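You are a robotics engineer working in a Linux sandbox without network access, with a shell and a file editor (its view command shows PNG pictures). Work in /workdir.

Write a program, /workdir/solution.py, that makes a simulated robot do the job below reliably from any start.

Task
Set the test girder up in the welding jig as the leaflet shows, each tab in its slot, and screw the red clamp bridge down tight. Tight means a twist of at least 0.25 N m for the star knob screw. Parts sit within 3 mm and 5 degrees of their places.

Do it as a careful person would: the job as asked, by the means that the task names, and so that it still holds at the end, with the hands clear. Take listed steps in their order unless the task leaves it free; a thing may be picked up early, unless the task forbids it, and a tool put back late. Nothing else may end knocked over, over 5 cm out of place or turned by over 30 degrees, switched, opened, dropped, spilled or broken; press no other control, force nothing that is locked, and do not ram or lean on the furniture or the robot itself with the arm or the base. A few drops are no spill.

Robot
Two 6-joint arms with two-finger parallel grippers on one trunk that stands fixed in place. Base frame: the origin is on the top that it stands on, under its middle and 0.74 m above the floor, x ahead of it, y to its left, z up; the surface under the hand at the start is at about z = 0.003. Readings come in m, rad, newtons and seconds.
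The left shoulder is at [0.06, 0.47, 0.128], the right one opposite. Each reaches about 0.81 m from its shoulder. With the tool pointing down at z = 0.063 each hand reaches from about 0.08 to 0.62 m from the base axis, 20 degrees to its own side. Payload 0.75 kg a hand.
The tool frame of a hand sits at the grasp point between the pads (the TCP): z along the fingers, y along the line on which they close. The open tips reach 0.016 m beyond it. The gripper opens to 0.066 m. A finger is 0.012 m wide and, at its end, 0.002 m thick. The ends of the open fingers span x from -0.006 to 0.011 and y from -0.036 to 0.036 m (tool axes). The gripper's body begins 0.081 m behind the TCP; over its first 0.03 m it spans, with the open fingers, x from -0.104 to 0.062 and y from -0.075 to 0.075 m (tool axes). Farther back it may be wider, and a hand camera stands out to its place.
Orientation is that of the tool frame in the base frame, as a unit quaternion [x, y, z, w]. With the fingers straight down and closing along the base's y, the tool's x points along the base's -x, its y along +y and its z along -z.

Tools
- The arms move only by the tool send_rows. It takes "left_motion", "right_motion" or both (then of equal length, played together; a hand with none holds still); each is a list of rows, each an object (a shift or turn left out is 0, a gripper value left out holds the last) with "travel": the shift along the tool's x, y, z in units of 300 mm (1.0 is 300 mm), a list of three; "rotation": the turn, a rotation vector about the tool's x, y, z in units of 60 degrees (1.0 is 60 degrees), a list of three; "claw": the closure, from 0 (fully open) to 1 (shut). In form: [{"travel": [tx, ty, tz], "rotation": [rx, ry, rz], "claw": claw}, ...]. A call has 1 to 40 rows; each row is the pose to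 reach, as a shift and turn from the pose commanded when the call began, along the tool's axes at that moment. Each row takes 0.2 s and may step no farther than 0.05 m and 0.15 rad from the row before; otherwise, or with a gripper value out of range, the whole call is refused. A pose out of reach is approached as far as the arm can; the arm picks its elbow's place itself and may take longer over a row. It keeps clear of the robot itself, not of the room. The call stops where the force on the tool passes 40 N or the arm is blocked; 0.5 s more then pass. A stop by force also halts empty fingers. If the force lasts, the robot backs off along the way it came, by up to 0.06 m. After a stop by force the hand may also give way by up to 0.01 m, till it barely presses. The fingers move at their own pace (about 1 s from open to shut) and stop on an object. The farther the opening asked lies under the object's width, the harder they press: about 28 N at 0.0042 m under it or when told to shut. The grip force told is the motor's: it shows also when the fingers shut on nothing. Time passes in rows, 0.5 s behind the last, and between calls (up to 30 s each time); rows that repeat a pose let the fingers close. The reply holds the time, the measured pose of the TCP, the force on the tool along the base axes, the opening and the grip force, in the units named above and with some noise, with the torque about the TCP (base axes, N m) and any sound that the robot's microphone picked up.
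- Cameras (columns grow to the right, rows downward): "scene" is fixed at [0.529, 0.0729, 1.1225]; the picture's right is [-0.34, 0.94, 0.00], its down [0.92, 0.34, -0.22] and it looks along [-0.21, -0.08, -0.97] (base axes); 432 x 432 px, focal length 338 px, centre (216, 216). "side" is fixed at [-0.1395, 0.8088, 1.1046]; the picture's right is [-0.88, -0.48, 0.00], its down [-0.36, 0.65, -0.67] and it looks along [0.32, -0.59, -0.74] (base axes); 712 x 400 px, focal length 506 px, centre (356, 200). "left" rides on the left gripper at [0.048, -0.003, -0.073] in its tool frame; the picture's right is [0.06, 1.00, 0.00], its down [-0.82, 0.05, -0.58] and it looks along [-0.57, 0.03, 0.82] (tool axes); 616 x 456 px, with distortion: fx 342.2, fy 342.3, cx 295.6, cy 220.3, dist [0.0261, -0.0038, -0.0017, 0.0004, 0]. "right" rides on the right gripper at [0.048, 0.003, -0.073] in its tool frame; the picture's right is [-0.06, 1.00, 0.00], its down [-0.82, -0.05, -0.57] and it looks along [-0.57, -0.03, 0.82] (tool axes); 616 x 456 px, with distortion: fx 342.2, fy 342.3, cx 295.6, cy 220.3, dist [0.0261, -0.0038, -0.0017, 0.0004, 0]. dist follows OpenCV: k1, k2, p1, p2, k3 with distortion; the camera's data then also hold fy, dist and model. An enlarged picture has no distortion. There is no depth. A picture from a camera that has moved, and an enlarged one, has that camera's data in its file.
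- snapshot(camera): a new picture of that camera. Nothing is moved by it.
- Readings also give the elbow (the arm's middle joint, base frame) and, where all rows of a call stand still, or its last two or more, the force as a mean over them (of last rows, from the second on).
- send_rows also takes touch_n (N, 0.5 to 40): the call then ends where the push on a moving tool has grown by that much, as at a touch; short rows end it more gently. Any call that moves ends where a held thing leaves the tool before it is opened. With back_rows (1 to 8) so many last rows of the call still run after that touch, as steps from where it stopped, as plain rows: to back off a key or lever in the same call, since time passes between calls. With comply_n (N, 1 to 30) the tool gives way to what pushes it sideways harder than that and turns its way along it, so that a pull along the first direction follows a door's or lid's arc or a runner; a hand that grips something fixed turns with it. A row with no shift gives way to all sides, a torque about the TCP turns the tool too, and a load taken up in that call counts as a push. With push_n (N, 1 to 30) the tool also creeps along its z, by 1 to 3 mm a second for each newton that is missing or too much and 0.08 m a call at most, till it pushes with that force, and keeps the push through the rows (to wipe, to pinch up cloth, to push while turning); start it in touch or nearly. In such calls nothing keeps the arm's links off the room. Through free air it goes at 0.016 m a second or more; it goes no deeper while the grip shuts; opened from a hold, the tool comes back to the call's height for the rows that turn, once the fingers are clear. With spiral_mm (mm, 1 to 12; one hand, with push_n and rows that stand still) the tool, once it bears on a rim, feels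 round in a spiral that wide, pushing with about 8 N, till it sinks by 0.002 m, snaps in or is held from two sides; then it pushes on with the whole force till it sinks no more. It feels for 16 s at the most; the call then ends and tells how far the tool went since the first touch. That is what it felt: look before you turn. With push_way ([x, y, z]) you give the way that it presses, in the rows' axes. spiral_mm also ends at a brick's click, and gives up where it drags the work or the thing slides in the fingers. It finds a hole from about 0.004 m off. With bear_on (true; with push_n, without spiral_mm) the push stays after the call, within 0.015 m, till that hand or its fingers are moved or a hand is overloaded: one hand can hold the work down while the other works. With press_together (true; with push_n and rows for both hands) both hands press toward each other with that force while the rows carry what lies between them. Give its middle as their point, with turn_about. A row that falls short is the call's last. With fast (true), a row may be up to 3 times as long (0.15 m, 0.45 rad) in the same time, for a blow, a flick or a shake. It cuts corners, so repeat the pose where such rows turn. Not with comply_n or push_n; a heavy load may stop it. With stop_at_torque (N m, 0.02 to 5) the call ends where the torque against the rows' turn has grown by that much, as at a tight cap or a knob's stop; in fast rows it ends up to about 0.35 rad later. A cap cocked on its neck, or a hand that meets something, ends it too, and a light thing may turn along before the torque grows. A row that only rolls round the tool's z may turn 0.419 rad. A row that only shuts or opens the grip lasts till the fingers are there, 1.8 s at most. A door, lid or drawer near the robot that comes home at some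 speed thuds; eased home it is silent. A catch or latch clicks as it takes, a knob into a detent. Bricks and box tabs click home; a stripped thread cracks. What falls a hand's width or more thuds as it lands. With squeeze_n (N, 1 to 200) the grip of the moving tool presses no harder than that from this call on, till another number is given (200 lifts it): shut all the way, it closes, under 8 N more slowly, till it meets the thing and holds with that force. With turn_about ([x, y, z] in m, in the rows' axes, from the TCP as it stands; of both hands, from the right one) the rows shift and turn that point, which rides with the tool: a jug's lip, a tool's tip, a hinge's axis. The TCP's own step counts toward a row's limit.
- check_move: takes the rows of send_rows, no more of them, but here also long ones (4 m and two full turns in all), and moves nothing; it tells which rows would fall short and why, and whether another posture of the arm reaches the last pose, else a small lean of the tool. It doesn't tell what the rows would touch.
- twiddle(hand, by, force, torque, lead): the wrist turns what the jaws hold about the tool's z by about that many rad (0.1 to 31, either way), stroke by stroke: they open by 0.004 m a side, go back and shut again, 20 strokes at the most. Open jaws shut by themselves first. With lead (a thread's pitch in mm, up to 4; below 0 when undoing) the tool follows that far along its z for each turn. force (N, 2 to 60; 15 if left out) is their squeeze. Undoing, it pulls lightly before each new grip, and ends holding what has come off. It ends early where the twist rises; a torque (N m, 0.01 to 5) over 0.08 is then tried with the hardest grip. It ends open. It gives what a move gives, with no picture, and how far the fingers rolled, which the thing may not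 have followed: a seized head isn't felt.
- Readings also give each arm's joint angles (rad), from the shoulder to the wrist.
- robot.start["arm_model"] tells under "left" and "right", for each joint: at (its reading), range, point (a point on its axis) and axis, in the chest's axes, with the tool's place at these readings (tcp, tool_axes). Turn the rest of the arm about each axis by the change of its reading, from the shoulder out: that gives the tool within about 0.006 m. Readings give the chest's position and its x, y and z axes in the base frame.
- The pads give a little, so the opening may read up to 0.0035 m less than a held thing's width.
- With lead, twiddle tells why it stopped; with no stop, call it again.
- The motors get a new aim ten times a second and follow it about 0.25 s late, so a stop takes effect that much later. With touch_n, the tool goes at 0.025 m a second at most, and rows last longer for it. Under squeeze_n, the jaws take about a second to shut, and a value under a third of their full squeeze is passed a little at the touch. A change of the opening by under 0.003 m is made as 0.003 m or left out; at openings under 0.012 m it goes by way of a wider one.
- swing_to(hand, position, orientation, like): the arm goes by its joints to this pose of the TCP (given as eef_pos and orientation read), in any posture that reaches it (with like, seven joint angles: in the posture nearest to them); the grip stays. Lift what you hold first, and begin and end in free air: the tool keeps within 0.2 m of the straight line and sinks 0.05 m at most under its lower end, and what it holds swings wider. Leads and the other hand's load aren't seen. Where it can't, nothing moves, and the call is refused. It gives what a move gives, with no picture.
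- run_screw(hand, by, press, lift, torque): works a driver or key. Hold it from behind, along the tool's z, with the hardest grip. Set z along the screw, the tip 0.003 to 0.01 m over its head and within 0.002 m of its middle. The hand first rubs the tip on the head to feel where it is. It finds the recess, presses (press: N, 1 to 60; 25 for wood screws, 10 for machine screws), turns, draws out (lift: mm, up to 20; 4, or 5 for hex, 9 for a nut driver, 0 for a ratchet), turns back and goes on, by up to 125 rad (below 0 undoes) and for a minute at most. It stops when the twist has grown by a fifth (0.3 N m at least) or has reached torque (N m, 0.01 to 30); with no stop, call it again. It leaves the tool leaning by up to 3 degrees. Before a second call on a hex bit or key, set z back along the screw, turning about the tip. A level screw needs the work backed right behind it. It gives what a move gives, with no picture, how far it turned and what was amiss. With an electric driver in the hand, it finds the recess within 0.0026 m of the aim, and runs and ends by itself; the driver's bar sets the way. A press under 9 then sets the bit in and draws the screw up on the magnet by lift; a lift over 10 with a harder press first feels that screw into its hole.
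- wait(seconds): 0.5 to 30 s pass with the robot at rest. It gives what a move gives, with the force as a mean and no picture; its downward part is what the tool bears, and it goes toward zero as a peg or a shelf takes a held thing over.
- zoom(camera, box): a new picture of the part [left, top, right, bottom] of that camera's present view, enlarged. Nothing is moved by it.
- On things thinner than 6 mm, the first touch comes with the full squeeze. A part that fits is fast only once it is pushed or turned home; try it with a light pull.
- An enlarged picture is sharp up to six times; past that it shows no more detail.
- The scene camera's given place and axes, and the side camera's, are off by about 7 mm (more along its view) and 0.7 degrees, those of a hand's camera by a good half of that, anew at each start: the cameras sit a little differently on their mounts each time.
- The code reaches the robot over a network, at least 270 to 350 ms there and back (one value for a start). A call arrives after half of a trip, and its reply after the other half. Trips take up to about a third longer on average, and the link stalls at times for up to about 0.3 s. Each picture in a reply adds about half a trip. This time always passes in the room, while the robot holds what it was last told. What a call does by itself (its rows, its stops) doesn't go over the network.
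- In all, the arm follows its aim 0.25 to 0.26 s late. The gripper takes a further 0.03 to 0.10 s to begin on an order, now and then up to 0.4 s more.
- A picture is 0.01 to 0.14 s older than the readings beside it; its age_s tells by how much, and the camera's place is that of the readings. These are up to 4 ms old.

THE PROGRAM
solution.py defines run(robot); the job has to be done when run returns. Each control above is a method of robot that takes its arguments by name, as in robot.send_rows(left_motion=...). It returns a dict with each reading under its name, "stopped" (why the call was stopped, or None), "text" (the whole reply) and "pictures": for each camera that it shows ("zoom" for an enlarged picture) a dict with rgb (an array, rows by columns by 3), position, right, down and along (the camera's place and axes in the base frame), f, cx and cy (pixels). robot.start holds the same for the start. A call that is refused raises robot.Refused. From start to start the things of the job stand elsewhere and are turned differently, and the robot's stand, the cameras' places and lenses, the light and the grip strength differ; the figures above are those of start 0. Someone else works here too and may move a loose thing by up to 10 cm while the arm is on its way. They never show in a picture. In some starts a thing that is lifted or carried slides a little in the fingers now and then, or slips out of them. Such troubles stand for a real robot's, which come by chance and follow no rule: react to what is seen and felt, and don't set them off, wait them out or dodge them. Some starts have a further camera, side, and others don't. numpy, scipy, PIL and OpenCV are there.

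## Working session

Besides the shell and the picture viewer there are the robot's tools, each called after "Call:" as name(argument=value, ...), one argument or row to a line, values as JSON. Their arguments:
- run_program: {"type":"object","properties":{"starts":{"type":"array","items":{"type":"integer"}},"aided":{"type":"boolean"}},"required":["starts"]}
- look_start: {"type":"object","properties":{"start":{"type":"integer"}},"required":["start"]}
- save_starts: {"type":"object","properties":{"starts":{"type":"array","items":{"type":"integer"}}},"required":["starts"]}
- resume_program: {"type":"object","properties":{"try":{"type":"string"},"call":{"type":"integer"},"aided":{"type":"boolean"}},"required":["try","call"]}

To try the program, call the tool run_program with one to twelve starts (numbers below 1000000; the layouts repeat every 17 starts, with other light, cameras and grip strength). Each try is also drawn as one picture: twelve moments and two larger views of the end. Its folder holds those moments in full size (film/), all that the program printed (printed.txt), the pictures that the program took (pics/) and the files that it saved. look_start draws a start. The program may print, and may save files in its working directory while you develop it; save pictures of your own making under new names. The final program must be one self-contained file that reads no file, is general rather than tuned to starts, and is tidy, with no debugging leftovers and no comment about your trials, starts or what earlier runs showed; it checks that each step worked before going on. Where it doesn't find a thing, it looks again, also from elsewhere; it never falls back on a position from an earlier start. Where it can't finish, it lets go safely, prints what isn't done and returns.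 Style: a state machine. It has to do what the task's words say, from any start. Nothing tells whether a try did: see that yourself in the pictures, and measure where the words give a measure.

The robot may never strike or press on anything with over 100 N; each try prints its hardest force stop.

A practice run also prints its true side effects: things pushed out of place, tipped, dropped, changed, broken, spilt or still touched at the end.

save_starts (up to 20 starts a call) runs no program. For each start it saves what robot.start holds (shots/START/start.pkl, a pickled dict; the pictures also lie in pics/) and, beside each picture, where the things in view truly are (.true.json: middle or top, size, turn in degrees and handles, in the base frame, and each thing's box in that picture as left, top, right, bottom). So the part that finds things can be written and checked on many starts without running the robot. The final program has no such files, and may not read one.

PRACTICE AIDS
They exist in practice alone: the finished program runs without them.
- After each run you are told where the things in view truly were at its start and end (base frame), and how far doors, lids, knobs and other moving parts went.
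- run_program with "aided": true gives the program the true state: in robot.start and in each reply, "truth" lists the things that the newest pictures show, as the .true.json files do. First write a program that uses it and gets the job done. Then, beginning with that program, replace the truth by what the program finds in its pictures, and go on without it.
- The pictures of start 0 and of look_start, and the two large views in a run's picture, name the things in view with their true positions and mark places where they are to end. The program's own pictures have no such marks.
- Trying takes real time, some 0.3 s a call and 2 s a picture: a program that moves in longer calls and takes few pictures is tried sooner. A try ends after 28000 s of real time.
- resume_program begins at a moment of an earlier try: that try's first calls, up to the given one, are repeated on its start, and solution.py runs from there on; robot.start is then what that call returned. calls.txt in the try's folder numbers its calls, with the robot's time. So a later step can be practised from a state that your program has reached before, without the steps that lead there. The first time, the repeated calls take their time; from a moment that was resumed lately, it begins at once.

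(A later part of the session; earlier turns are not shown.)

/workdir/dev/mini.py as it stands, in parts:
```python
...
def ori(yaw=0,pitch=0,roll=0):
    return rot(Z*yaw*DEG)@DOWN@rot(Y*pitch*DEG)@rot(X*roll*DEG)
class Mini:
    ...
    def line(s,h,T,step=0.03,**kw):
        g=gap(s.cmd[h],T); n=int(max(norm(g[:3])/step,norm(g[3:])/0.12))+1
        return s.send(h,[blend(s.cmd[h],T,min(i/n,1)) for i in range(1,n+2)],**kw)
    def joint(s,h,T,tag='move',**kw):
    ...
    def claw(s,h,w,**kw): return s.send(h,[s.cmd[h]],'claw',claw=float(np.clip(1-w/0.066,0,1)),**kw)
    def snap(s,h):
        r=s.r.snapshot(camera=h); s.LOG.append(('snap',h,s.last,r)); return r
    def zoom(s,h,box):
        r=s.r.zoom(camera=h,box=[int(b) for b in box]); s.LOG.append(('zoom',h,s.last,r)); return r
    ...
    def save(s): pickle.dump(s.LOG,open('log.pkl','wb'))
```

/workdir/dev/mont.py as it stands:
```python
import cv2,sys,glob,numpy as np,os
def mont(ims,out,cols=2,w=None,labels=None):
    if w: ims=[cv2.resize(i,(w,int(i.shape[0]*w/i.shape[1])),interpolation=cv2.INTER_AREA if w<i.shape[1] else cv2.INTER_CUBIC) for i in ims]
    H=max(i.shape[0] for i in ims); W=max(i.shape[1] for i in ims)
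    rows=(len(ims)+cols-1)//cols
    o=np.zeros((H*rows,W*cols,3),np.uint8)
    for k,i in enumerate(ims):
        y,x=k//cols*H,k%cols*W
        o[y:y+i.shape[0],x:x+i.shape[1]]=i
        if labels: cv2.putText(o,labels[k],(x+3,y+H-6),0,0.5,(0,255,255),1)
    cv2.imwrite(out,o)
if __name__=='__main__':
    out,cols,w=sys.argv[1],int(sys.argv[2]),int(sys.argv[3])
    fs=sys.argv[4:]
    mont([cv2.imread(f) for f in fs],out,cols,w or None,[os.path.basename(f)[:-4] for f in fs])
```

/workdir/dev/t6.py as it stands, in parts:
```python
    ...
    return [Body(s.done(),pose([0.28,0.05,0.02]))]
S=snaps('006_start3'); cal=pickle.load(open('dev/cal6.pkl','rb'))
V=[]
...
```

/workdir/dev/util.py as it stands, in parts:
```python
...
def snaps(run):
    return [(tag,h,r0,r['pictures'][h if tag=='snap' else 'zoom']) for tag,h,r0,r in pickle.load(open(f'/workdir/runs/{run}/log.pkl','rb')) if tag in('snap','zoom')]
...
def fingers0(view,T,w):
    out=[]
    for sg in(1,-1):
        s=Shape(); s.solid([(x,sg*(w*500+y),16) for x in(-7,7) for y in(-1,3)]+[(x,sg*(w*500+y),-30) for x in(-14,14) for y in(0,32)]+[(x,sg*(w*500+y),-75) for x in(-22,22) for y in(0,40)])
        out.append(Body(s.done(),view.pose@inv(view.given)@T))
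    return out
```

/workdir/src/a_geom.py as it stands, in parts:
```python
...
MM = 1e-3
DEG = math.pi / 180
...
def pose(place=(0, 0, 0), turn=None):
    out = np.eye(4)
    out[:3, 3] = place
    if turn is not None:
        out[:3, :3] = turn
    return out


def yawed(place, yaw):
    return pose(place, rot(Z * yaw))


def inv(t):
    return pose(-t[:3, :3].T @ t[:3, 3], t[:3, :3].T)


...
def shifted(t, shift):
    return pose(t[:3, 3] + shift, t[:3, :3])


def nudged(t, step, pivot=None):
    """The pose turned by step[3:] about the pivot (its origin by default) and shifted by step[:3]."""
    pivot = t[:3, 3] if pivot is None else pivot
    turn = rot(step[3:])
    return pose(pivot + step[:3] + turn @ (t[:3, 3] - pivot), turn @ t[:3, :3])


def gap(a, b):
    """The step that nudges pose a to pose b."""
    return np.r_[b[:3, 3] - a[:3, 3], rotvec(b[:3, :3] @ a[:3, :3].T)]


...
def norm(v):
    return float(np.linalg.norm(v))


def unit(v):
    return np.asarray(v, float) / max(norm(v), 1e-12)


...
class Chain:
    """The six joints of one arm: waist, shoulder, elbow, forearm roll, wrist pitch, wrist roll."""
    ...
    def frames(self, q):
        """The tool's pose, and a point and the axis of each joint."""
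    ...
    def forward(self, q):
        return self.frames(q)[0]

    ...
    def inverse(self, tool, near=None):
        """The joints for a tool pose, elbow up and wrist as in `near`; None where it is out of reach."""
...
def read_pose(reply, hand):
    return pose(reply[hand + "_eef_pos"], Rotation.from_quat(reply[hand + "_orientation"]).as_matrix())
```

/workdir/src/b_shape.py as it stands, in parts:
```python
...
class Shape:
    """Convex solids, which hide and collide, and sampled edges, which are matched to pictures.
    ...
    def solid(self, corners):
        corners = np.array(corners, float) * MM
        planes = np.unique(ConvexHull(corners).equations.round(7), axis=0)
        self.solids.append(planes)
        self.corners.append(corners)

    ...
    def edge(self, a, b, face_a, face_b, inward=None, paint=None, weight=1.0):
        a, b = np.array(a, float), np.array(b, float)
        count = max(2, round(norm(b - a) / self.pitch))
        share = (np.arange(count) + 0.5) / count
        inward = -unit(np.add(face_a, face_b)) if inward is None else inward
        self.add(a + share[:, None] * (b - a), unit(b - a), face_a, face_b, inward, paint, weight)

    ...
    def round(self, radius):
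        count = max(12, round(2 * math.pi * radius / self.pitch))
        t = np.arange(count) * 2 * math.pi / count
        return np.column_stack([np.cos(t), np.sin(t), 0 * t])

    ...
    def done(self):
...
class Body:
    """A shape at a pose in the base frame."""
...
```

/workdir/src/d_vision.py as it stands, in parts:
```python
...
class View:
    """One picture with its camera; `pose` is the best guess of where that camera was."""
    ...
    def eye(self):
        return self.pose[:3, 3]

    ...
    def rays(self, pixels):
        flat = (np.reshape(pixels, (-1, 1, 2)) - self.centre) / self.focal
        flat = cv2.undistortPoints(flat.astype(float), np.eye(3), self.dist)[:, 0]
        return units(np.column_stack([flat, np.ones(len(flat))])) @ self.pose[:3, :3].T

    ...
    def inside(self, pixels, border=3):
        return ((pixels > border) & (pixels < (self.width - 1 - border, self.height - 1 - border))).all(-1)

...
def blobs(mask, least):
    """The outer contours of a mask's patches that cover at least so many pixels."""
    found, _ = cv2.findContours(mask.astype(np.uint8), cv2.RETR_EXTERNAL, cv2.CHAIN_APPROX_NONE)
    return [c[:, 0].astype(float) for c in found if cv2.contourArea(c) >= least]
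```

View /workdir/dev/a.png

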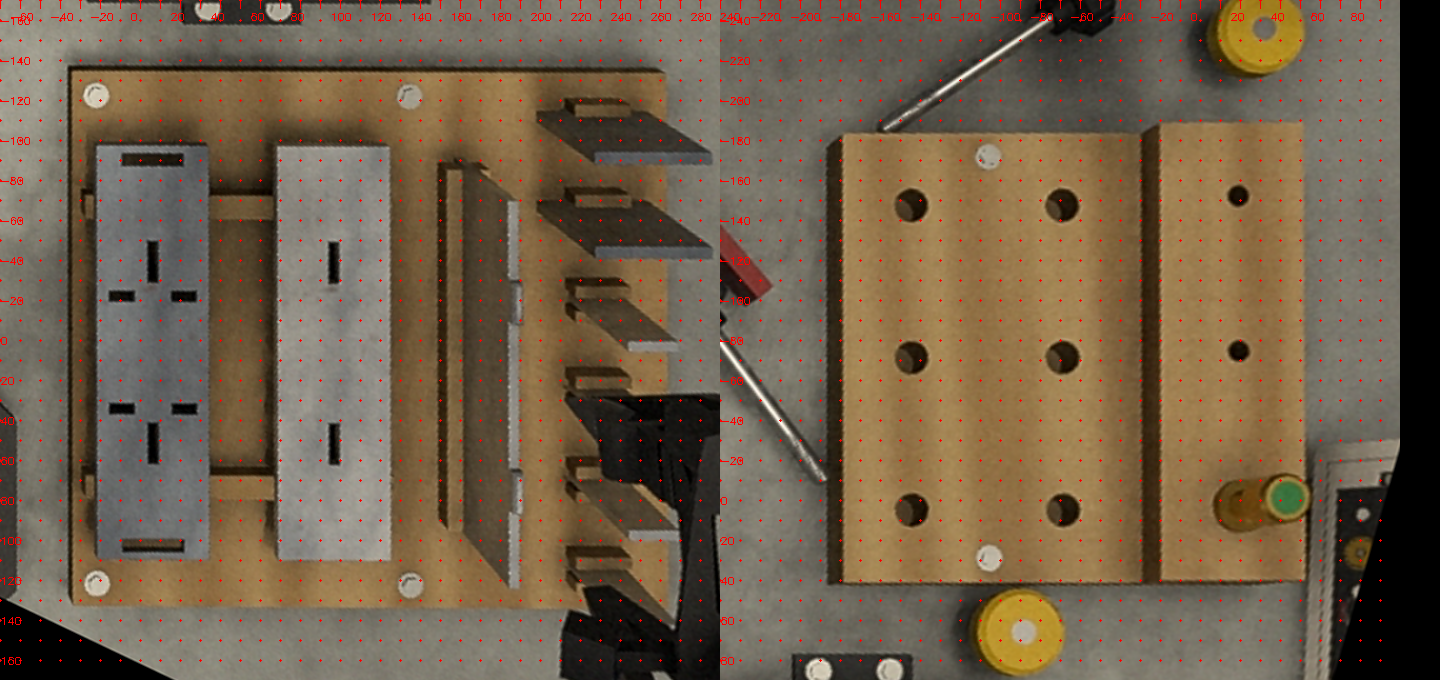

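```bash
cd /workdir; cat > dev/t7.py <<'EOF'
from util import *
from scipy.optimize import least_squares
cal=pickle.load(open('dev/cal6b.pkl','rb'))
d=pickle.load(open('shots/3/start.pkl','rb'))
C={h:Chain(d['arm_model'][h],np.array(d['chest position'])) for h in HANDS}
def grav(c,q):
    T,p,a=c.frames(q); out=np.zeros(6)
    for m,pt,n in((0.8,(p[1]+p[2])/2,2),(0.7,(p[2]+p[3])/2,3),(0.9,p[4]+T[:3,2]*0.09,6)):
        out[:n]+=(np.cross(pt-p[:n],-Z*9.8*m)*a[:n]).sum(1)
    return out
D=[]
for i,h,r,given,est in cal:
    c=C[h]; T=read_pose(r,h); q=c.inverse(T); D.append((h,q,inv(T)@given,est,grav(c,q)))
for h in HANDS: print(h,np.mean([x[2] for x in D if x[0]==h],0).round(4).tolist())
def model(x,h,q,M,g):
    o=x[4+26*(h=='right'):][:26]; c=C[h]
    T=c.forward(q+o[:6]*DEG+o[12:18]*g*DEG)
    T=nudged(T,np.r_[o[18:21]*MM,o[21:23]*DEG,0],c.shoulder)
    return T@nudged(M,np.r_[o[6:9]*MM,o[9:12]*DEG])
for name,sd in (('off+mount',[3]*6+[4]*3+[.5]*3+[1e-4]*6+[1e-4]*8),('+sag',[3]*6+[4]*3+[.5]*3+[1e-4,.5,.5,1,1,1e-4]+[1e-4]*8),('+base',[3]*6+[4]*3+[.5]*3+[1e-4,.5,.5,1,1,1e-4]+[3,3,3,.5,.5]+[1e-4]*3),('+mount loose',[3]*6+[8]*3+[3]*3+[1e-4,.5,.5,1,1,1e-4]+[3,3,3,.5,.5]+[1e-4]*3)):
    sd=np.r_[10,10,10,0.01,sd,sd]
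    def res(u,raw=False):
        x=u*sd; Jw=yawed(np.array([0.28,0.05,0.02])+x[:3]*MM,x[3]*DEG)@inv(pose([0.28,0.05,0.02])); R=[]
        for h,q,M,est,g in D:
            e=gap(model(x,h,q,M,g)@inv(M),Jw@est@inv(M)); R.append(np.r_[e[:3]/MM,e[3:]/DEG])
        R=np.array(R)
        return R if raw else np.r_[(R/[.5,.5,.5,.15,.15,.15]).ravel(),u]
    s=least_squares(res,np.zeros(56)); R=res(s.x,True); x=s.x*sd
    print(name,'rms L',R[:24].std(0),'R',R[24:].std(0),'jig',x[:4]); print('  L',x[4:27]); print('  R',x[30:53])
    if name=='+base': pickle.dump(x,open('dev/kin3.pkl','wb')); R3=R
print(R3[:24])
EOF
python3 dev/t7.py
```

```text
left [[0.0602, -0.8169, -0.5736, 0.048], [0.9982, 0.0492, 0.0346, -0.0029], [0.0, -0.5747, 0.8184, -0.0742], [0.0, 0.0, 0.0, 1.0]]
right [[-0.0594, -0.8167, -0.574, 0.0478], [0.9982, -0.0486, -0.0342, 0.0029], [-0.0, -0.575, 0.8182, -0.0732], [0.0, 0.0, 0.0, 1.0]]
off+mount rms L [0.51 0.35 0.37 0.12 0.1  0.06] R [0.33 0.51 0.78 0.12 0.06 0.06] jig [-3.33 -2.21  8.8  -0.01]
  L [-0.58  0.31 -0.21  0.51 -0.28  4.38  4.33  3.17  0.18  0.13  0.3   0.06 -0.   -0.    0.   -0.    0.   -0.   -0.   -0.   -0.    0.   -0.  ]
  R [ 0.06  0.48 -0.09 -1.53  0.94  6.38  0.78 -1.07 -0.44  0.13  0.19  0.18  0.   -0.    0.   -0.    0.    0.    0.    0.    0.   -0.   -0.  ]
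+sag rms L [0.4  0.27 0.27 0.09 0.09 0.07] R [0.35 0.54 0.5  0.14 0.06 0.06] jig [-2.17 -1.65  8.65 -0.01]
  L [-0.42  0.46 -1.06  0.52 -0.28  4.52  4.35  3.19  0.08  0.11  0.31  0.07 -0.   -0.01  0.22 -0.04 -0.05 -0.   -0.   -0.   -0.    0.   -0.  ]
  R [ 0.03  1.23 -2.35 -1.72  0.96  6.38  0.85 -1.07 -1.28  0.07  0.15  0.2   0.   -0.06  0.49 -0.75  0.12 -0.    0.    0.    0.   -0.   -0.  ]
+base rms L [0.16 0.13 0.2  0.04 0.05 0.03] R [0.24 0.17 0.15 0.09 0.04 0.02] jig [-3.44 -0.99 10.4  -0.  ]
  L [-0.15  0.09 -0.13  0.48 -0.01  4.71  4.55  3.19 -1.68  0.1   0.29  0.08  0.    0.01 -0.02 -0.1  -0.16  0.   -2.13 -1.75 -1.9  -0.01 -0.09]
  R [ 0.13  0.45  0.4  -1.18  0.89  6.41  0.59 -1.13 -0.81  0.11  0.13  0.2   0.   -0.01 -0.02 -0.16  0.06 -0.    2.44  1.84  0.97 -0.07 -0.52]
+mount loose rms L [0.16 0.13 0.2  0.04 0.05 0.03] R [0.23 0.17 0.15 0.09 0.04 0.02] jig [-3.42 -0.99 10.45 -0.  ]
  L [-0.15  0.08 -0.13  0.48 -0.    2.78  4.52  4.96 -1.72  0.09  0.29  2.02  0.    0.01 -0.02 -0.11 -0.16 -0.   -2.13 -1.76 -1.91 -0.   -0.08]
  R [ 0.13  0.45  0.38 -1.18  0.89  3.3   0.43  1.49 -0.85  0.11  0.14  3.31 -0.   -0.01 -0.02 -0.17  0.05  0.    2.44  1.85  0.97 -0.07 -0.52]
[[-0.36  0.01 -0.56 -0.06  0.02  0.09]
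 [ 0.1   0.05 -0.02 -0.    0.01  0.  ]
 [ 0.01  0.31  0.2  -0.04 -0.01  0.02]
 [-0.07  0.11  0.12 -0.01  0.05  0.  ]
 [-0.05 -0.06  0.1  -0.03 -0.05 -0.03]
 [ 0.04  0.11  0.17  0.01 -0.03  0.04]
 [ 0.22  0.1  -0.13 -0.03  0.03 -0.04]
 [-0.12  0.11 -0.04 -0.03 -0.06  0.02]
 [ 0.12 -0.05  0.11  0.03 -0.06 -0.01]
 [ 0.21 -0.11 -0.05 -0.04  0.04 -0.  ]
 [ 0.09 -0.19 -0.01  0.03  0.05 -0.01]
 [-0.09 -0.1  -0.12  0.01 -0.06 -0.02]
 [-0.07  0.26  0.1  -0.02  0.03 -0.01]
 [ 0.03 -0.04  0.08  0.    0.04  0.02]
 [-0.03 -0.02  0.14  0.03 -0.01 -0.  ]
 [-0.16  0.    0.05 -0.01 -0.07  0.01]
 [ 0.29 -0.13  0.22  0.03  0.07 -0.  ]
 [ 0.15 -0.06 -0.01 -0.01  0.09 -0.03]
 [-0.27 -0.16 -0.06  0.07 -0.06  0.  ]
 [ 0.01  0.18 -0.11 -0.03 -0.01  0.01]
 [-0.09 -0.2   0.4   0.1  -0.01  0.03]
 [ 0.15  0.02 -0.05 -0.05  0.   -0.01]
 [-0.3  -0.11 -0.42 -0.03 -0.1  -0.  ]
 [ 0.12 -0.06 -0.16  0.03  0.02  0.01]]
```

```bash
cd /workdir; cat >> dev/util.py <<'EOF'
def grav(c,q):
    T,p,a=c.frames(q); out=np.zeros(6)
    for m,pt,n in((0.8,(p[1]+p[2])/2,2),(0.7,(p[2]+p[3])/2,3),(0.9,p[4]+T[:3,2]*0.09,6)):
        out[:n]+=(np.cross(pt-p[:n],-Z*9.8*m)*a[:n]).sum(1)
    return out
_d=pickle.load(open('/workdir/shots/3/start.pkl','rb'))
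C3={h:Chain(_d['arm_model'][h],np.array(_d['chest position'])) for h in HANDS}
def view3(h,r,p):
    """start 3 picture with the offline calibration"""
    x=pickle.load(open('/workdir/dev/kin3.pkl','rb')); v=View(p); c=C3[h]; T=read_pose(r,h); q=c.inverse(T); M=inv(T)@v.given
    o=x[4+26*(h=='right'):][:26]
    T=nudged(c.forward(q+o[:6]*DEG+o[12:18]*grav(c,q)*DEG),np.r_[o[18:21]*MM,o[21:23]*DEG,0],c.shoulder)
    v.tool=T; v.mount=nudged(M,np.r_[o[6:9]*MM,o[9:12]*DEG]); v.pose=T@v.mount; v.w=r[h+'_gripper_width']
    v.blind=[]
    for b in fingers0(v,np.eye(4),v.w): v.blind.append(Body(b.shape,T))
    return v
EOF
cat > dev/t8.py <<'EOF'
from util import *
S=snaps('006_start3')
# triangulate finger corners from the zoomed picture and silhouettes
def finger(P,sg):
    s=Shape(BLACK,1.5)
    t=[(6,P['t0'],16),(-6,P['t0'],16),(6,P['t1'],16)]
    A=(P['ax'],P['ay'],-15); Cc=(P['cx'],P['cy'],-30)
    f=lambda p:np.array(p,float)*(1,sg,1)
    up=unit([0.55,0,-0.83])
    s.edge(f(t[2]),f(A),up,up,f((-1,-.3,-.5))); s.edge(f(t[0]),f(t[1]),up,up,f((0,1,0))); s.edge(f(t[1]),f(Cc),up,up,f((0,1,0)))
    s.solid([(0,0,100),(1,0,100),(0,1,100),(0,0,101)])
    return s.done()
from scipy.optimize import least_squares
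for h,idx in (('left',(0,1,2,3,4)),('right',(8,9,10,11))):
    V=[view3(S[i][1],S[i][2],S[i][3]) for i in idx]
    print([v.w for v in V])
    out=[]
    for v in V:
        g=v.rgb.mean(2); row=[]
        m=(cv2.GaussianBlur(g,(0,0),0.5)<90).astype(np.uint8)
        for c in blobs(m,3000):
            c=c[(c[:,1]<(430 if v.focal[0]>500 else 330))&v.inside(c,3)]
            if len(c)<100: continue
            ap=cv2.approxPolyDP(c.astype(np.float32),1.5,False)[:,0]
            v.pose=v.mount; k=ap[:,1].argmin(); 
            sel=ap[np.linalg.norm(ap-ap[k],axis=1)<(120 if v.focal[0]>500 else 45)]
            r=v.rays(sel); pts=v.eye+r*((0.016-v.eye[2])/r[:,2])[:,None]
            print('  w/2 %.1f'%(v.w*500),[tuple((p[:2]*1e3).round(1).tolist()) for p in pts])
    print(V[0].mount[:3,3]*1e3)
EOF
python3 dev/t8.py
```

```text
[0.0661, 0.045, 0.025, 0.025, 0.0059]
  w/2 33.1 [(44.4, -55.2), (38.1, -52.6), (44.5, -53.0)]
  w/2 22.5 [(44.4, -55.5), (40.7, -53.3), (44.6, -53.3)]
  w/2 12.5 [(44.4, -55.5), (40.5, -53.4), (44.6, -53.3)]
  w/2 12.5 [(8.1, 13.3), (-0.8, 13.2), (-2.7, 13.4), (8.2, 14.8), (8.1, 13.4)]
  w/2 12.5 [(8.3, -13.7), (-1.8, -12.1), (8.1, -12.2), (8.3, -13.6)]
  w/2 2.9 [(7.7, 3.6), (-5.5, 4.1), (7.2, 6.0), (7.7, 3.9)]
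  w/2 2.9 [(44.3, -55.6), (44.4, -53.6)]
[ 52.52   0.74 -75.55]
[0.0661, 0.045, 0.025, 0.0059]
  w/2 33.1 [(5.9, 80.3), (5.2, 78.3), (1.1, 76.0), (-1.0, 75.7), (-7.2, 85.0), (-4.9, 84.9), (-0.9, 87.2), (4.7, 84.7), (5.9, 80.6)]
  w/2 33.1 [(46.5, -44.7)]
  w/2 22.5 [(46.8, -54.6), (45.3, -53.6), (44.8, -54.0), (45.0, -54.4), (44.4, -54.4), (44.0, -55.1), (44.7, -53.8), (44.1, -53.2), (43.1, -54.4), (43.2, -53.4), (40.8, -56.2), (40.2, -56.1), (39.8, -57.0), (38.5, -56.2), (39.3, -55.1), (41.9, -62.8), (42.7, -63.5), (43.8, -62.9), (44.6, -62.0), (44.3, -61.5), (44.2, -62.0), (42.9, -62.7), (43.8, -61.6), (44.9, -61.4), (44.8, -62.1), (45.9, -62.6), (46.1, -61.9), (45.9, -62.6), (46.4, -62.3), (46.8, -62.8), (47.2, -62.3), (47.2, -62.8)]
  w/2 12.5 [(46.8, -55.0), (45.3, -54.4), (44.4, -55.3), (44.3, -54.7), (43.6, -55.1), (43.3, -53.8), (42.8, -53.9), (42.6, -54.6), (43.0, -54.9), (42.5, -55.6), (43.2, -55.5), (41.8, -57.8), (43.2, -59.1), (43.3, -60.7), (44.3, -61.5), (44.8, -60.5), (44.6, -60.0), (45.4, -60.4), (45.3, -59.4), (44.9, -59.3), (45.5, -59.0), (45.5, -59.7), (46.4, -60.1), (46.7, -60.8), (46.3, -61.3), (47.1, -61.3)]
  w/2 2.9 [(46.1, -44.2), (45.4, -53.6), (45.1, -54.2), (43.8, -53.6), (43.2, -54.1), (43.0, -53.5), (42.4, -54.4), (42.2, -53.6)]
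[ 48.69   1.2  -73.88]
```

```bash
cd /workdir; cat >> dev/mini.py <<'EOF'
def true2read(m,h,T):
    x=pickle.load(open('/workdir/dev/kin3.pkl','rb')); o=x[4+26*(h=='right'):][:26]; c=m.C[h]
    T=inv(nudged(np.eye(4),np.r_[o[18:21]*MM,o[21:23]*DEG,0],c.shoulder))@T
    return c.forward(c.inverse(T)-o[:6]*DEG)
def reach(m,h,T,n=2,**kw):
    G=true2read(m,h,T); m.line(h,G,**kw)
    for i in range(n):
        g=gap(read_pose(m.last,h),G)
        if norm(g[:3])<1.5e-3: break
        m.line(h,nudged(m.cmd[h],g),**kw)
    return gap(read_pose(m.last,h),G)
EOF
cat > solution.py <<'EOF'
import sys; sys.path.insert(0,'/workdir/dev')
from mini import *
def run(robot):
    m=Mini(robot)
    try: go(m)
    finally: m.save()
def go(m):
    L,R='left','right'
    def J(h,T): m.joint(h,true2read(m,h,T))
    J(R,pose([0.3,-0.02,0.2],ori(70,-50)))
    show=[0.3,0.2,0.2]
    for yaw in (0,-45,-90,-135):
        J(L,pose(np.add(show,[0,0,-0.03]),ori(yaw))); m.snap(R)
    m.snap(L); m.zoom(L,[130,120,450,360]); m.snap(R)
    k=0
    for name,p,yaw,sy in (('stiff',[0.452,0.497,0.069],0,0),('end',[0.452,0.272,0.068],0,0),('web',[0.385,0.385,0.066],-90,-90),('flange',[0.316,0.385,0.035],-90,-90)):
        J(L,pose(np.add(p,[0,0,0.1]),ori(yaw))); m.claw(L,0.03 if name!='flange' else 0.066)
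        print(name,reach(m,L,pose(np.add(p,[0,0,0.035]),ori(yaw)))*1e3); m.snap(L)
        print(reach(m,L,pose(p,ori(yaw)),step=0.01)*1e3); m.snap(L)
        r=m.claw(L,0); print(r['left_gripper_width'],r['left_grasp_force']); m.snap(L)
        m.line(L,shifted(m.cmd[L],[0,0,0.12]),step=0.015)
        J(L,pose(np.add(show,[0,0,0.05]),ori(sy))); m.snap(L); m.snap(R); m.zoom(R,[170,130,450,340])
        J(L,pose(np.add(show,[0,0,0.05]),ori(-90-sy))); m.snap(R); m.zoom(R,[170,130,450,340])
        if name=='flange':
            J(L,pose([0.28,0.05,0.12],ori(-90))) if False else None
        J(L,pose([0.2+0.09*k,0.68,0.2],ori(-90 if k>1 else 0))); k+=1
        m.line(L,shifted(m.cmd[L],[0,0,-0.2+p[2]+0.005]),step=0.015); m.claw(L,0.066); m.line(L,shifted(m.cmd[L],[0,0,0.12]))
    J(R,pose([0.3,-0.2,0.25],ori(0)))
    J(L,pose([0.3,0.0+0.12,0.2],ori(-70,-50)))
    show=[0.3,-0.1,0.25]
    for name,p,yaw in (('stud',[0.452,-0.199,0.088],0),('disc',[0.471,-0.437,0.036],0)):
        J(R,pose(np.add(p,[0,0,0.1]),ori(yaw)))
        print(name,reach(m,R,pose(np.add(p,[0,0,0.035]),ori(yaw)))*1e3); m.snap(R)
        print(reach(m,R,pose(p,ori(yaw)),step=0.01)*1e3)
        r=m.claw(R,0); print(r['right_gripper_width'],r['right_grasp_force']); m.snap(R)
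        m.line(R,shifted(m.cmd[R],[0,0,0.12]),step=0.015)
        J(R,pose(show,ori(90))); m.snap(R); m.snap(L); m.zoom(L,[200,150,420,315])
        J(R,pose(np.add(p,[0,0,0.1]),ori(yaw))); reach(m,R,pose(np.add(p,[0,0,0.025]),ori(yaw)))
        m.line(R,shifted(m.cmd[R],[0,0,-0.025]),step=0.005); m.claw(R,0.066); m.line(R,shifted(m.cmd[R],[0,0,0.12]))
EOF
```

```text
(no output)
```

Call:
run_program(
  starts=[3],
)

```text
start 3: the program ran to its end; ended at 230 s after 142 calls; force stops 0; side effects: none; picture: runs/007_start3/film.png
truly, at the start (base frame, m): dark bottom flange middle [0.226, 0.385, 0.023], turned -90.0 degrees; bright top flange middle [0.316, 0.385, 0.023], turned -90.0 degrees; long web plate middle [0.385, 0.385, 0.04], turned -90.0 degrees; narrow stiffener middle [0.452, 0.497, 0.037], turned -90.0 degrees; narrow stiffener middle [0.452, 0.452, 0.037], turned -90.0 degrees; narrow stiffener middle [0.452, 0.407, 0.037], turned -90.0 degrees; narrow stiffener middle [0.452, 0.362, 0.037], turned -90.0 degrees; girder end plate middle [0.452, 0.317, 0.037], turned -90.0 degrees; girder end plate middle [0.452, 0.272, 0.037], turned -90.0 degrees; yellow stop disc middle [0.035, -0.136, 0.017], turned -95.0 degrees; yellow stop disc middle [0.44, -0.055, 0.017], turned -67.0 degrees; yellow stop disc middle [0.352, -0.138, 0.017], turned -109.0 degrees; yellow stop disc middle [0.417, 0.135, 0.017], turned 50.0 degrees; yellow stop disc middle [0.17, -0.075, 0.017], turned 42.0 degrees; yellow stop disc middle [0.471, -0.437, 0.017], turned 117.0 degrees; brass earth stud middle [0.452, -0.199, 0.058], turned -90.0 degrees
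truly, at the end (base frame, m): dark bottom flange middle [0.226, 0.385, 0.023], turned -90.0 degrees; bright top flange middle [0.471, 0.678, 0.003], turned -90.0 degrees; long web plate middle [0.405, 0.674, 0.003], turned -90.0 degrees; narrow stiffener middle [0.232, 0.679, 0.012], turned -89.0 degrees; narrow stiffener middle [0.452, 0.452, 0.037], turned -90.0 degrees; narrow stiffener middle [0.452, 0.407, 0.037], turned -90.0 degrees; narrow stiffener middle [0.452, 0.362, 0.037], turned -90.0 degrees; girder end plate middle [0.452, 0.317, 0.037], turned -90.0 degrees; girder end plate middle [0.296, 0.679, 0.033], turned -90.0 degrees; yellow stop disc middle [0.035, -0.136, 0.017], turned -95.0 degrees; yellow stop disc middle [0.44, -0.055, 0.017], turned -67.0 degrees; yellow stop disc middle [0.352, -0.138, 0.017], turned -109.0 degrees; yellow stop disc middle [0.417, 0.135, 0.017], turned 50.0 degrees; yellow stop disc middle [0.17, -0.075, 0.017], turned 42.0 degrees; yellow stop disc middle [0.472, -0.435, 0.017], turned 117.0 degrees; brass earth stud middle [0.451, -0.199, 0.058], turned -90.0 degrees
stiff [-0.74667005  0.29238807 -0.09765193  2.4039207   0.17577706  1.79574423]
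[-0.51645027 -0.63115225  0.73146228 -1.40953779  4.02624503  2.60250108]
0.004 32.4
end [ 0.5334584   1.05487184  1.62430558  1.61617846  0.12151924 -0.70565436]
[-1.00264864  0.91637276 -0.05232517  1.87873793 -0.00324507  0.09106186]
0.0054 32.7
web [-0.55742168 -0.17391399 -0.1878821   2.96150376  3.19345771  7.68831949]
[-0.10286987  0.52330529 -0.55113108  4.992473   -1.10760831  2.90844374]
0.0047 32.8
flange [-0.68282021 -0.16471907 -0.04252102 -0.6427009   4.66553382  0.25146212]
[ 0.38687627  0.57378947 -0.68837531  4.30091813  3.23971294 -0.32503806]
0.0556 33.4
stud [-0.61693889  0.39894831 -0.70579422  2.4632611   5.82545889 -4.26104353]
[-0.47709229  0.63210285 -0.15567159  4.07036433  5.53980377  1.79027864]
0.023 33.3
disc [-0.12774685 -1.18438133  0.21893261  0.77812581  1.10867917  0.524702  ]
[ 0.03085978  0.6872963   1.51353902  4.11173351 -4.69320474 -5.34224246]
0.0418 33.1
```

```bash
cd /workdir; cat > dev/t9.py <<'EOF'
from util import *
S=snaps('007_start3'); print(len(S),[(i,s[0][0]+s[1][0]) for i,s in enumerate(S)])
ims=[s[3]['rgb'][::-1,::-1,::-1].copy() for s in S]
def M(idx,out,cols,w): mont([ims[i] for i in idx],out,cols,w,[str(i) for i in idx])
M([0,1,2,5],'dev/a.png',2,616)
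M([12,14,20,22,28,30,36,44,50],'dev/b.png',3,480)
EOF
python3 dev/t9.py
```

```text
49 [(0, 'sr'), (1, 'sr'), (2, 'sr'), (3, 'sr'), (4, 'sl'), (5, 'zl'), (6, 'sr'), (7, 'sl'), (8, 'sl'), (9, 'sl'), (10, 'sl'), (11, 'sr'), (12, 'zr'), (13, 'sr'), (14, 'zr'), (15, 'sl'), (16, 'sl'), (17, 'sl'), (18, 'sl'), (19, 'sr'), (20, 'zr'), (21, 'sr'), (22, 'zr'), (23, 'sl'), (24, 'sl'), (25, 'sl'), (26, 'sl'), (27, 'sr'), (28, 'zr'), (29, 'sr'), (30, 'zr'), (31, 'sl'), (32, 'sl'), (33, 'sl'), (34, 'sl'), (35, 'sr'), (36, 'zr'), (37, 'sr'), (38, 'zr'), (39, 'sr'), (40, 'sr'), (41, 'sr'), (42, 'sl'), (43, 'zl'), (44, 'sr'), (45, 'sr'), (46, 'sr'), (47, 'sl'), (48, 'zl')]Traceback (most recent call last):
  File "/workdir/dev/t9.py", line 6, in <module>
    M([12,14,20,22,28,30,36,44,50],'dev/b.png',3,480)
    ~^^^^^^^^^^^^^^^^^^^^^^^^^^^^^^^^^^^^^^^^^^^^^^^^
  File "/workdir/dev/t9.py", line 4, in M
    def M(idx,out,cols,w): mont([ims[i] for i in idx],out,cols,w,[str(i) for i in idx])
                                 ~~~^^^
IndexError: list index out of range
```

View /workdir/dev/a.png

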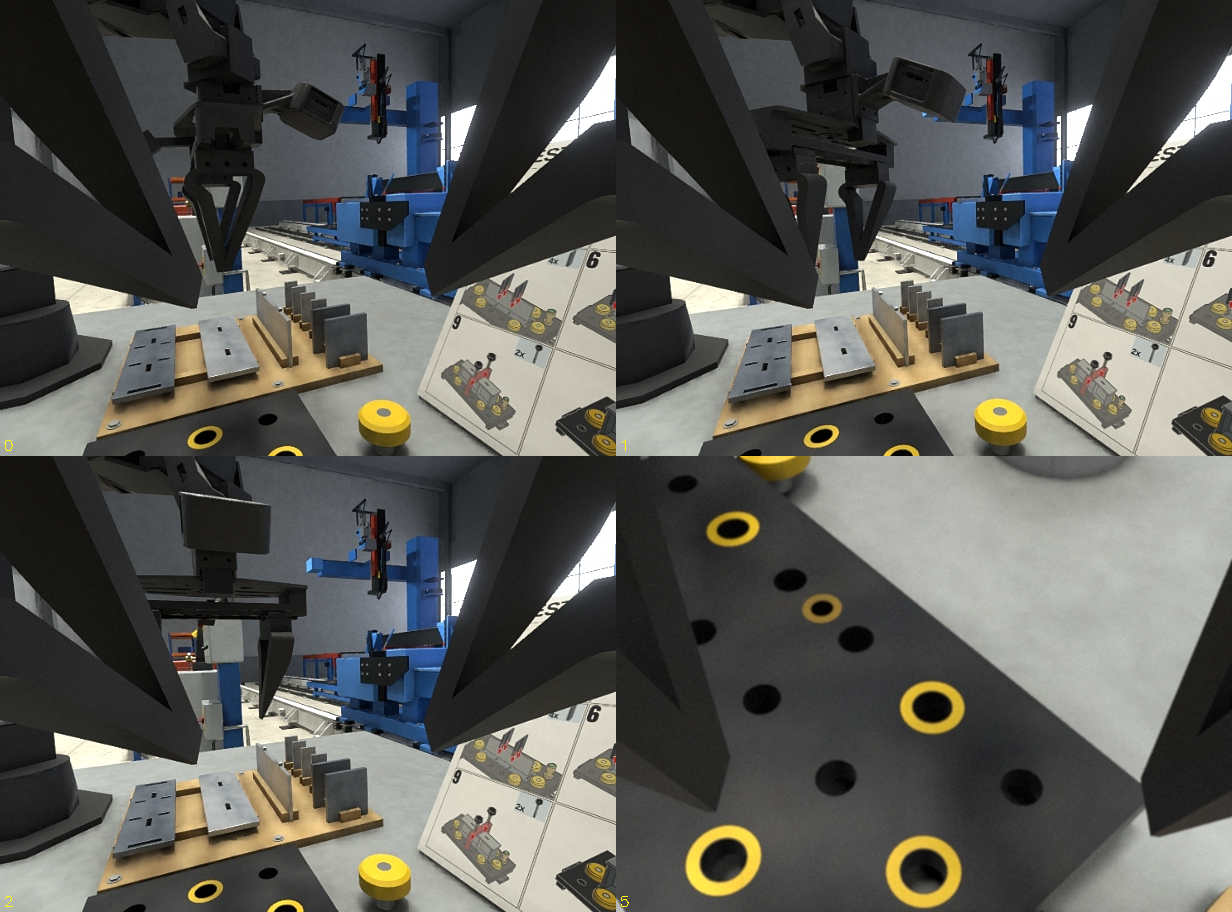

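View /workdir/dev/b.png

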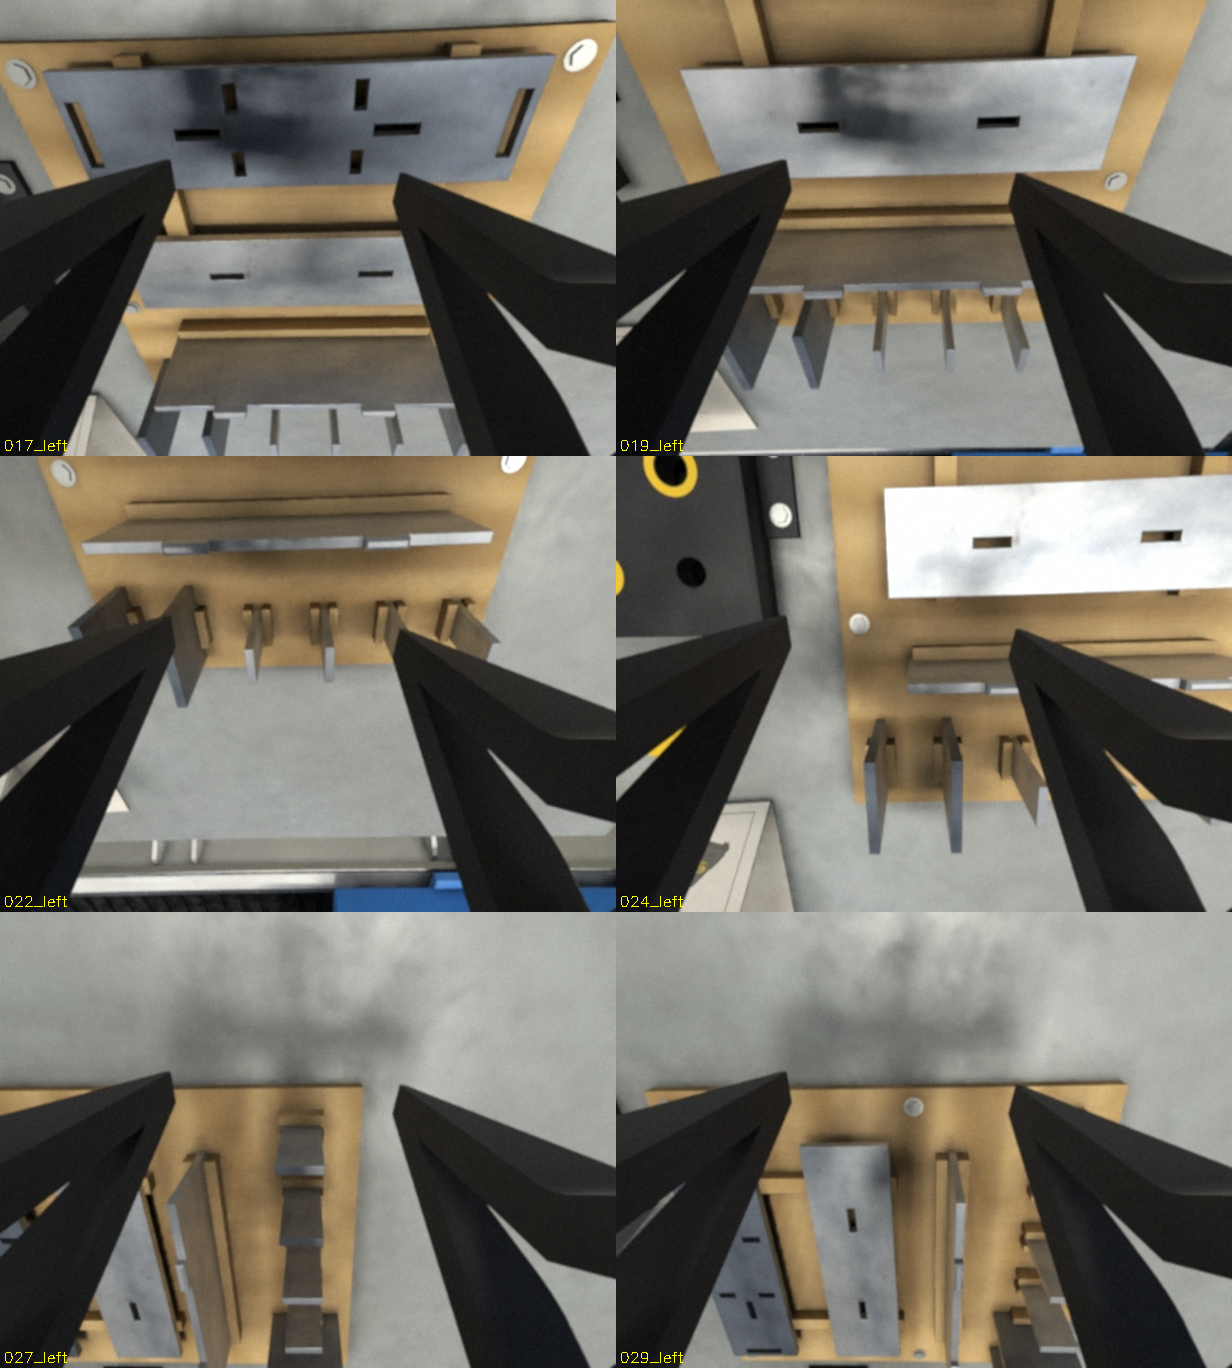

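```bash
cd /workdir; sed -i 's/^M(\[12.*/M([12,14,20,22,28,30,36,43,48],"dev\/b.png",3,480); M([9,10,17,25,26,34,40,41,45],"dev\/c.png",3,440)/; s/; print(len(S).*//' dev/t9.py; python3 dev/t9.py
```

```text
(no output)
```

View /workdir/dev/b.png

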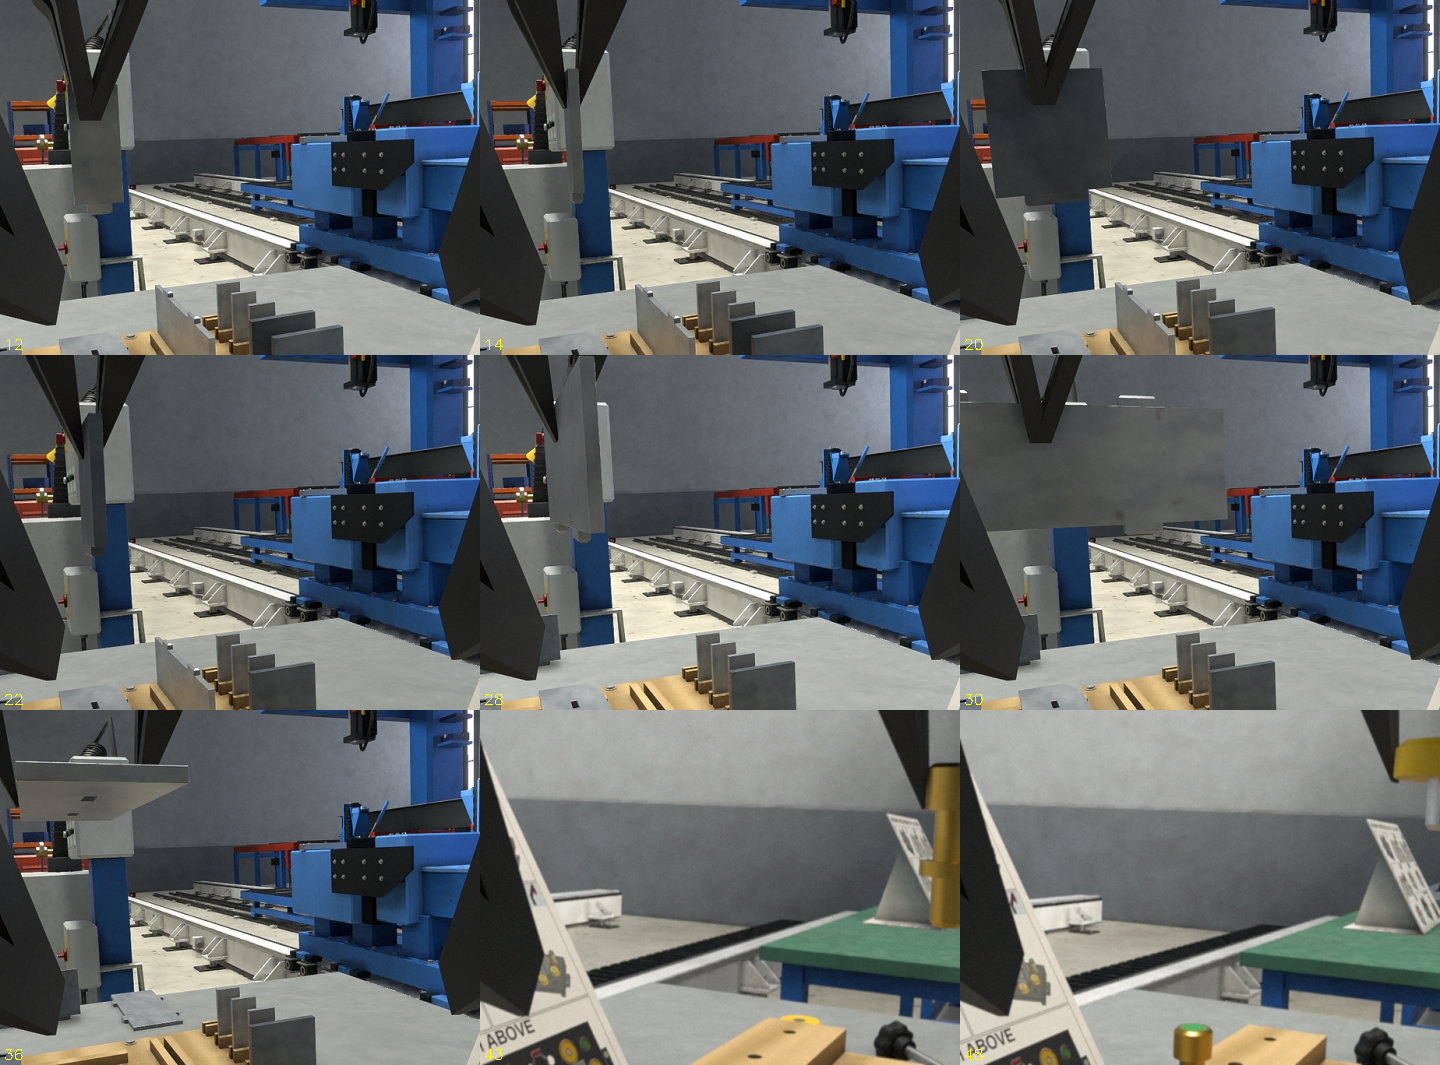

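View /workdir/dev/c.png

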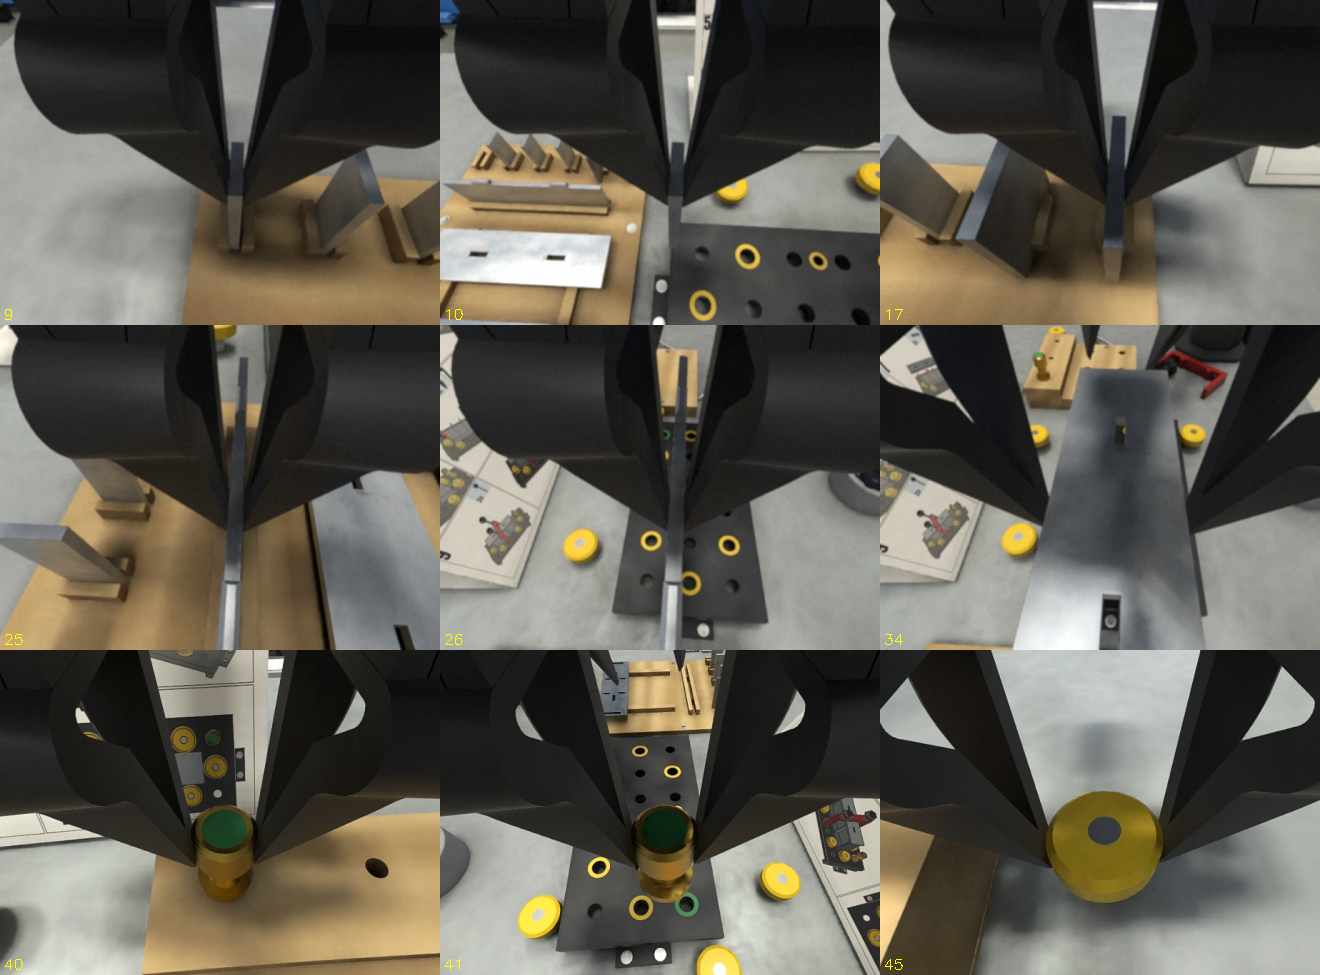

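```bash
cd /workdir; cat > dev/t9.py <<'EOF'
from util import *
S=snaps('007_start3')
def crop(i,c,r,z,g=1.0):
    im=S[i][3]['rgb'][::-1,::-1,::-1].astype(np.float32)
    im=np.pad(im,((200,200),(200,200),(0,0)))[c[1]+200-r:c[1]+200+r,c[0]+200-r:c[0]+200+r]
    return np.clip(255*(cv2.resize(im,(z,z),interpolation=cv2.INTER_CUBIC).clip(0)/255)**g,0,255).astype(np.uint8)
A=[crop(12,(125,250),45,330,.7),crop(14,(122,250),35,330,.7),crop(20,(115,235),90,330,.6),crop(22,(145,240),35,330,.6),
   crop(28,(125,220),35,330,.7),crop(30,(235,215),45,330,.7),crop(42,(420,170),50,330,.7),crop(47,(420,150),50,330,.7)]
S6=snaps('006_start3')
mont(A,'dev/a.png',4)
mont([S6[i][3]['rgb'][::-1,::-1,::-1].copy() for i in (60,62,63,64,65,66,67,68,61)],'dev/b.png',3,460,[str(i) for i in (60,62,63,64,65,66,67,68,61)])
EOF
python3 dev/t9.py
```

```text
(no output)
```

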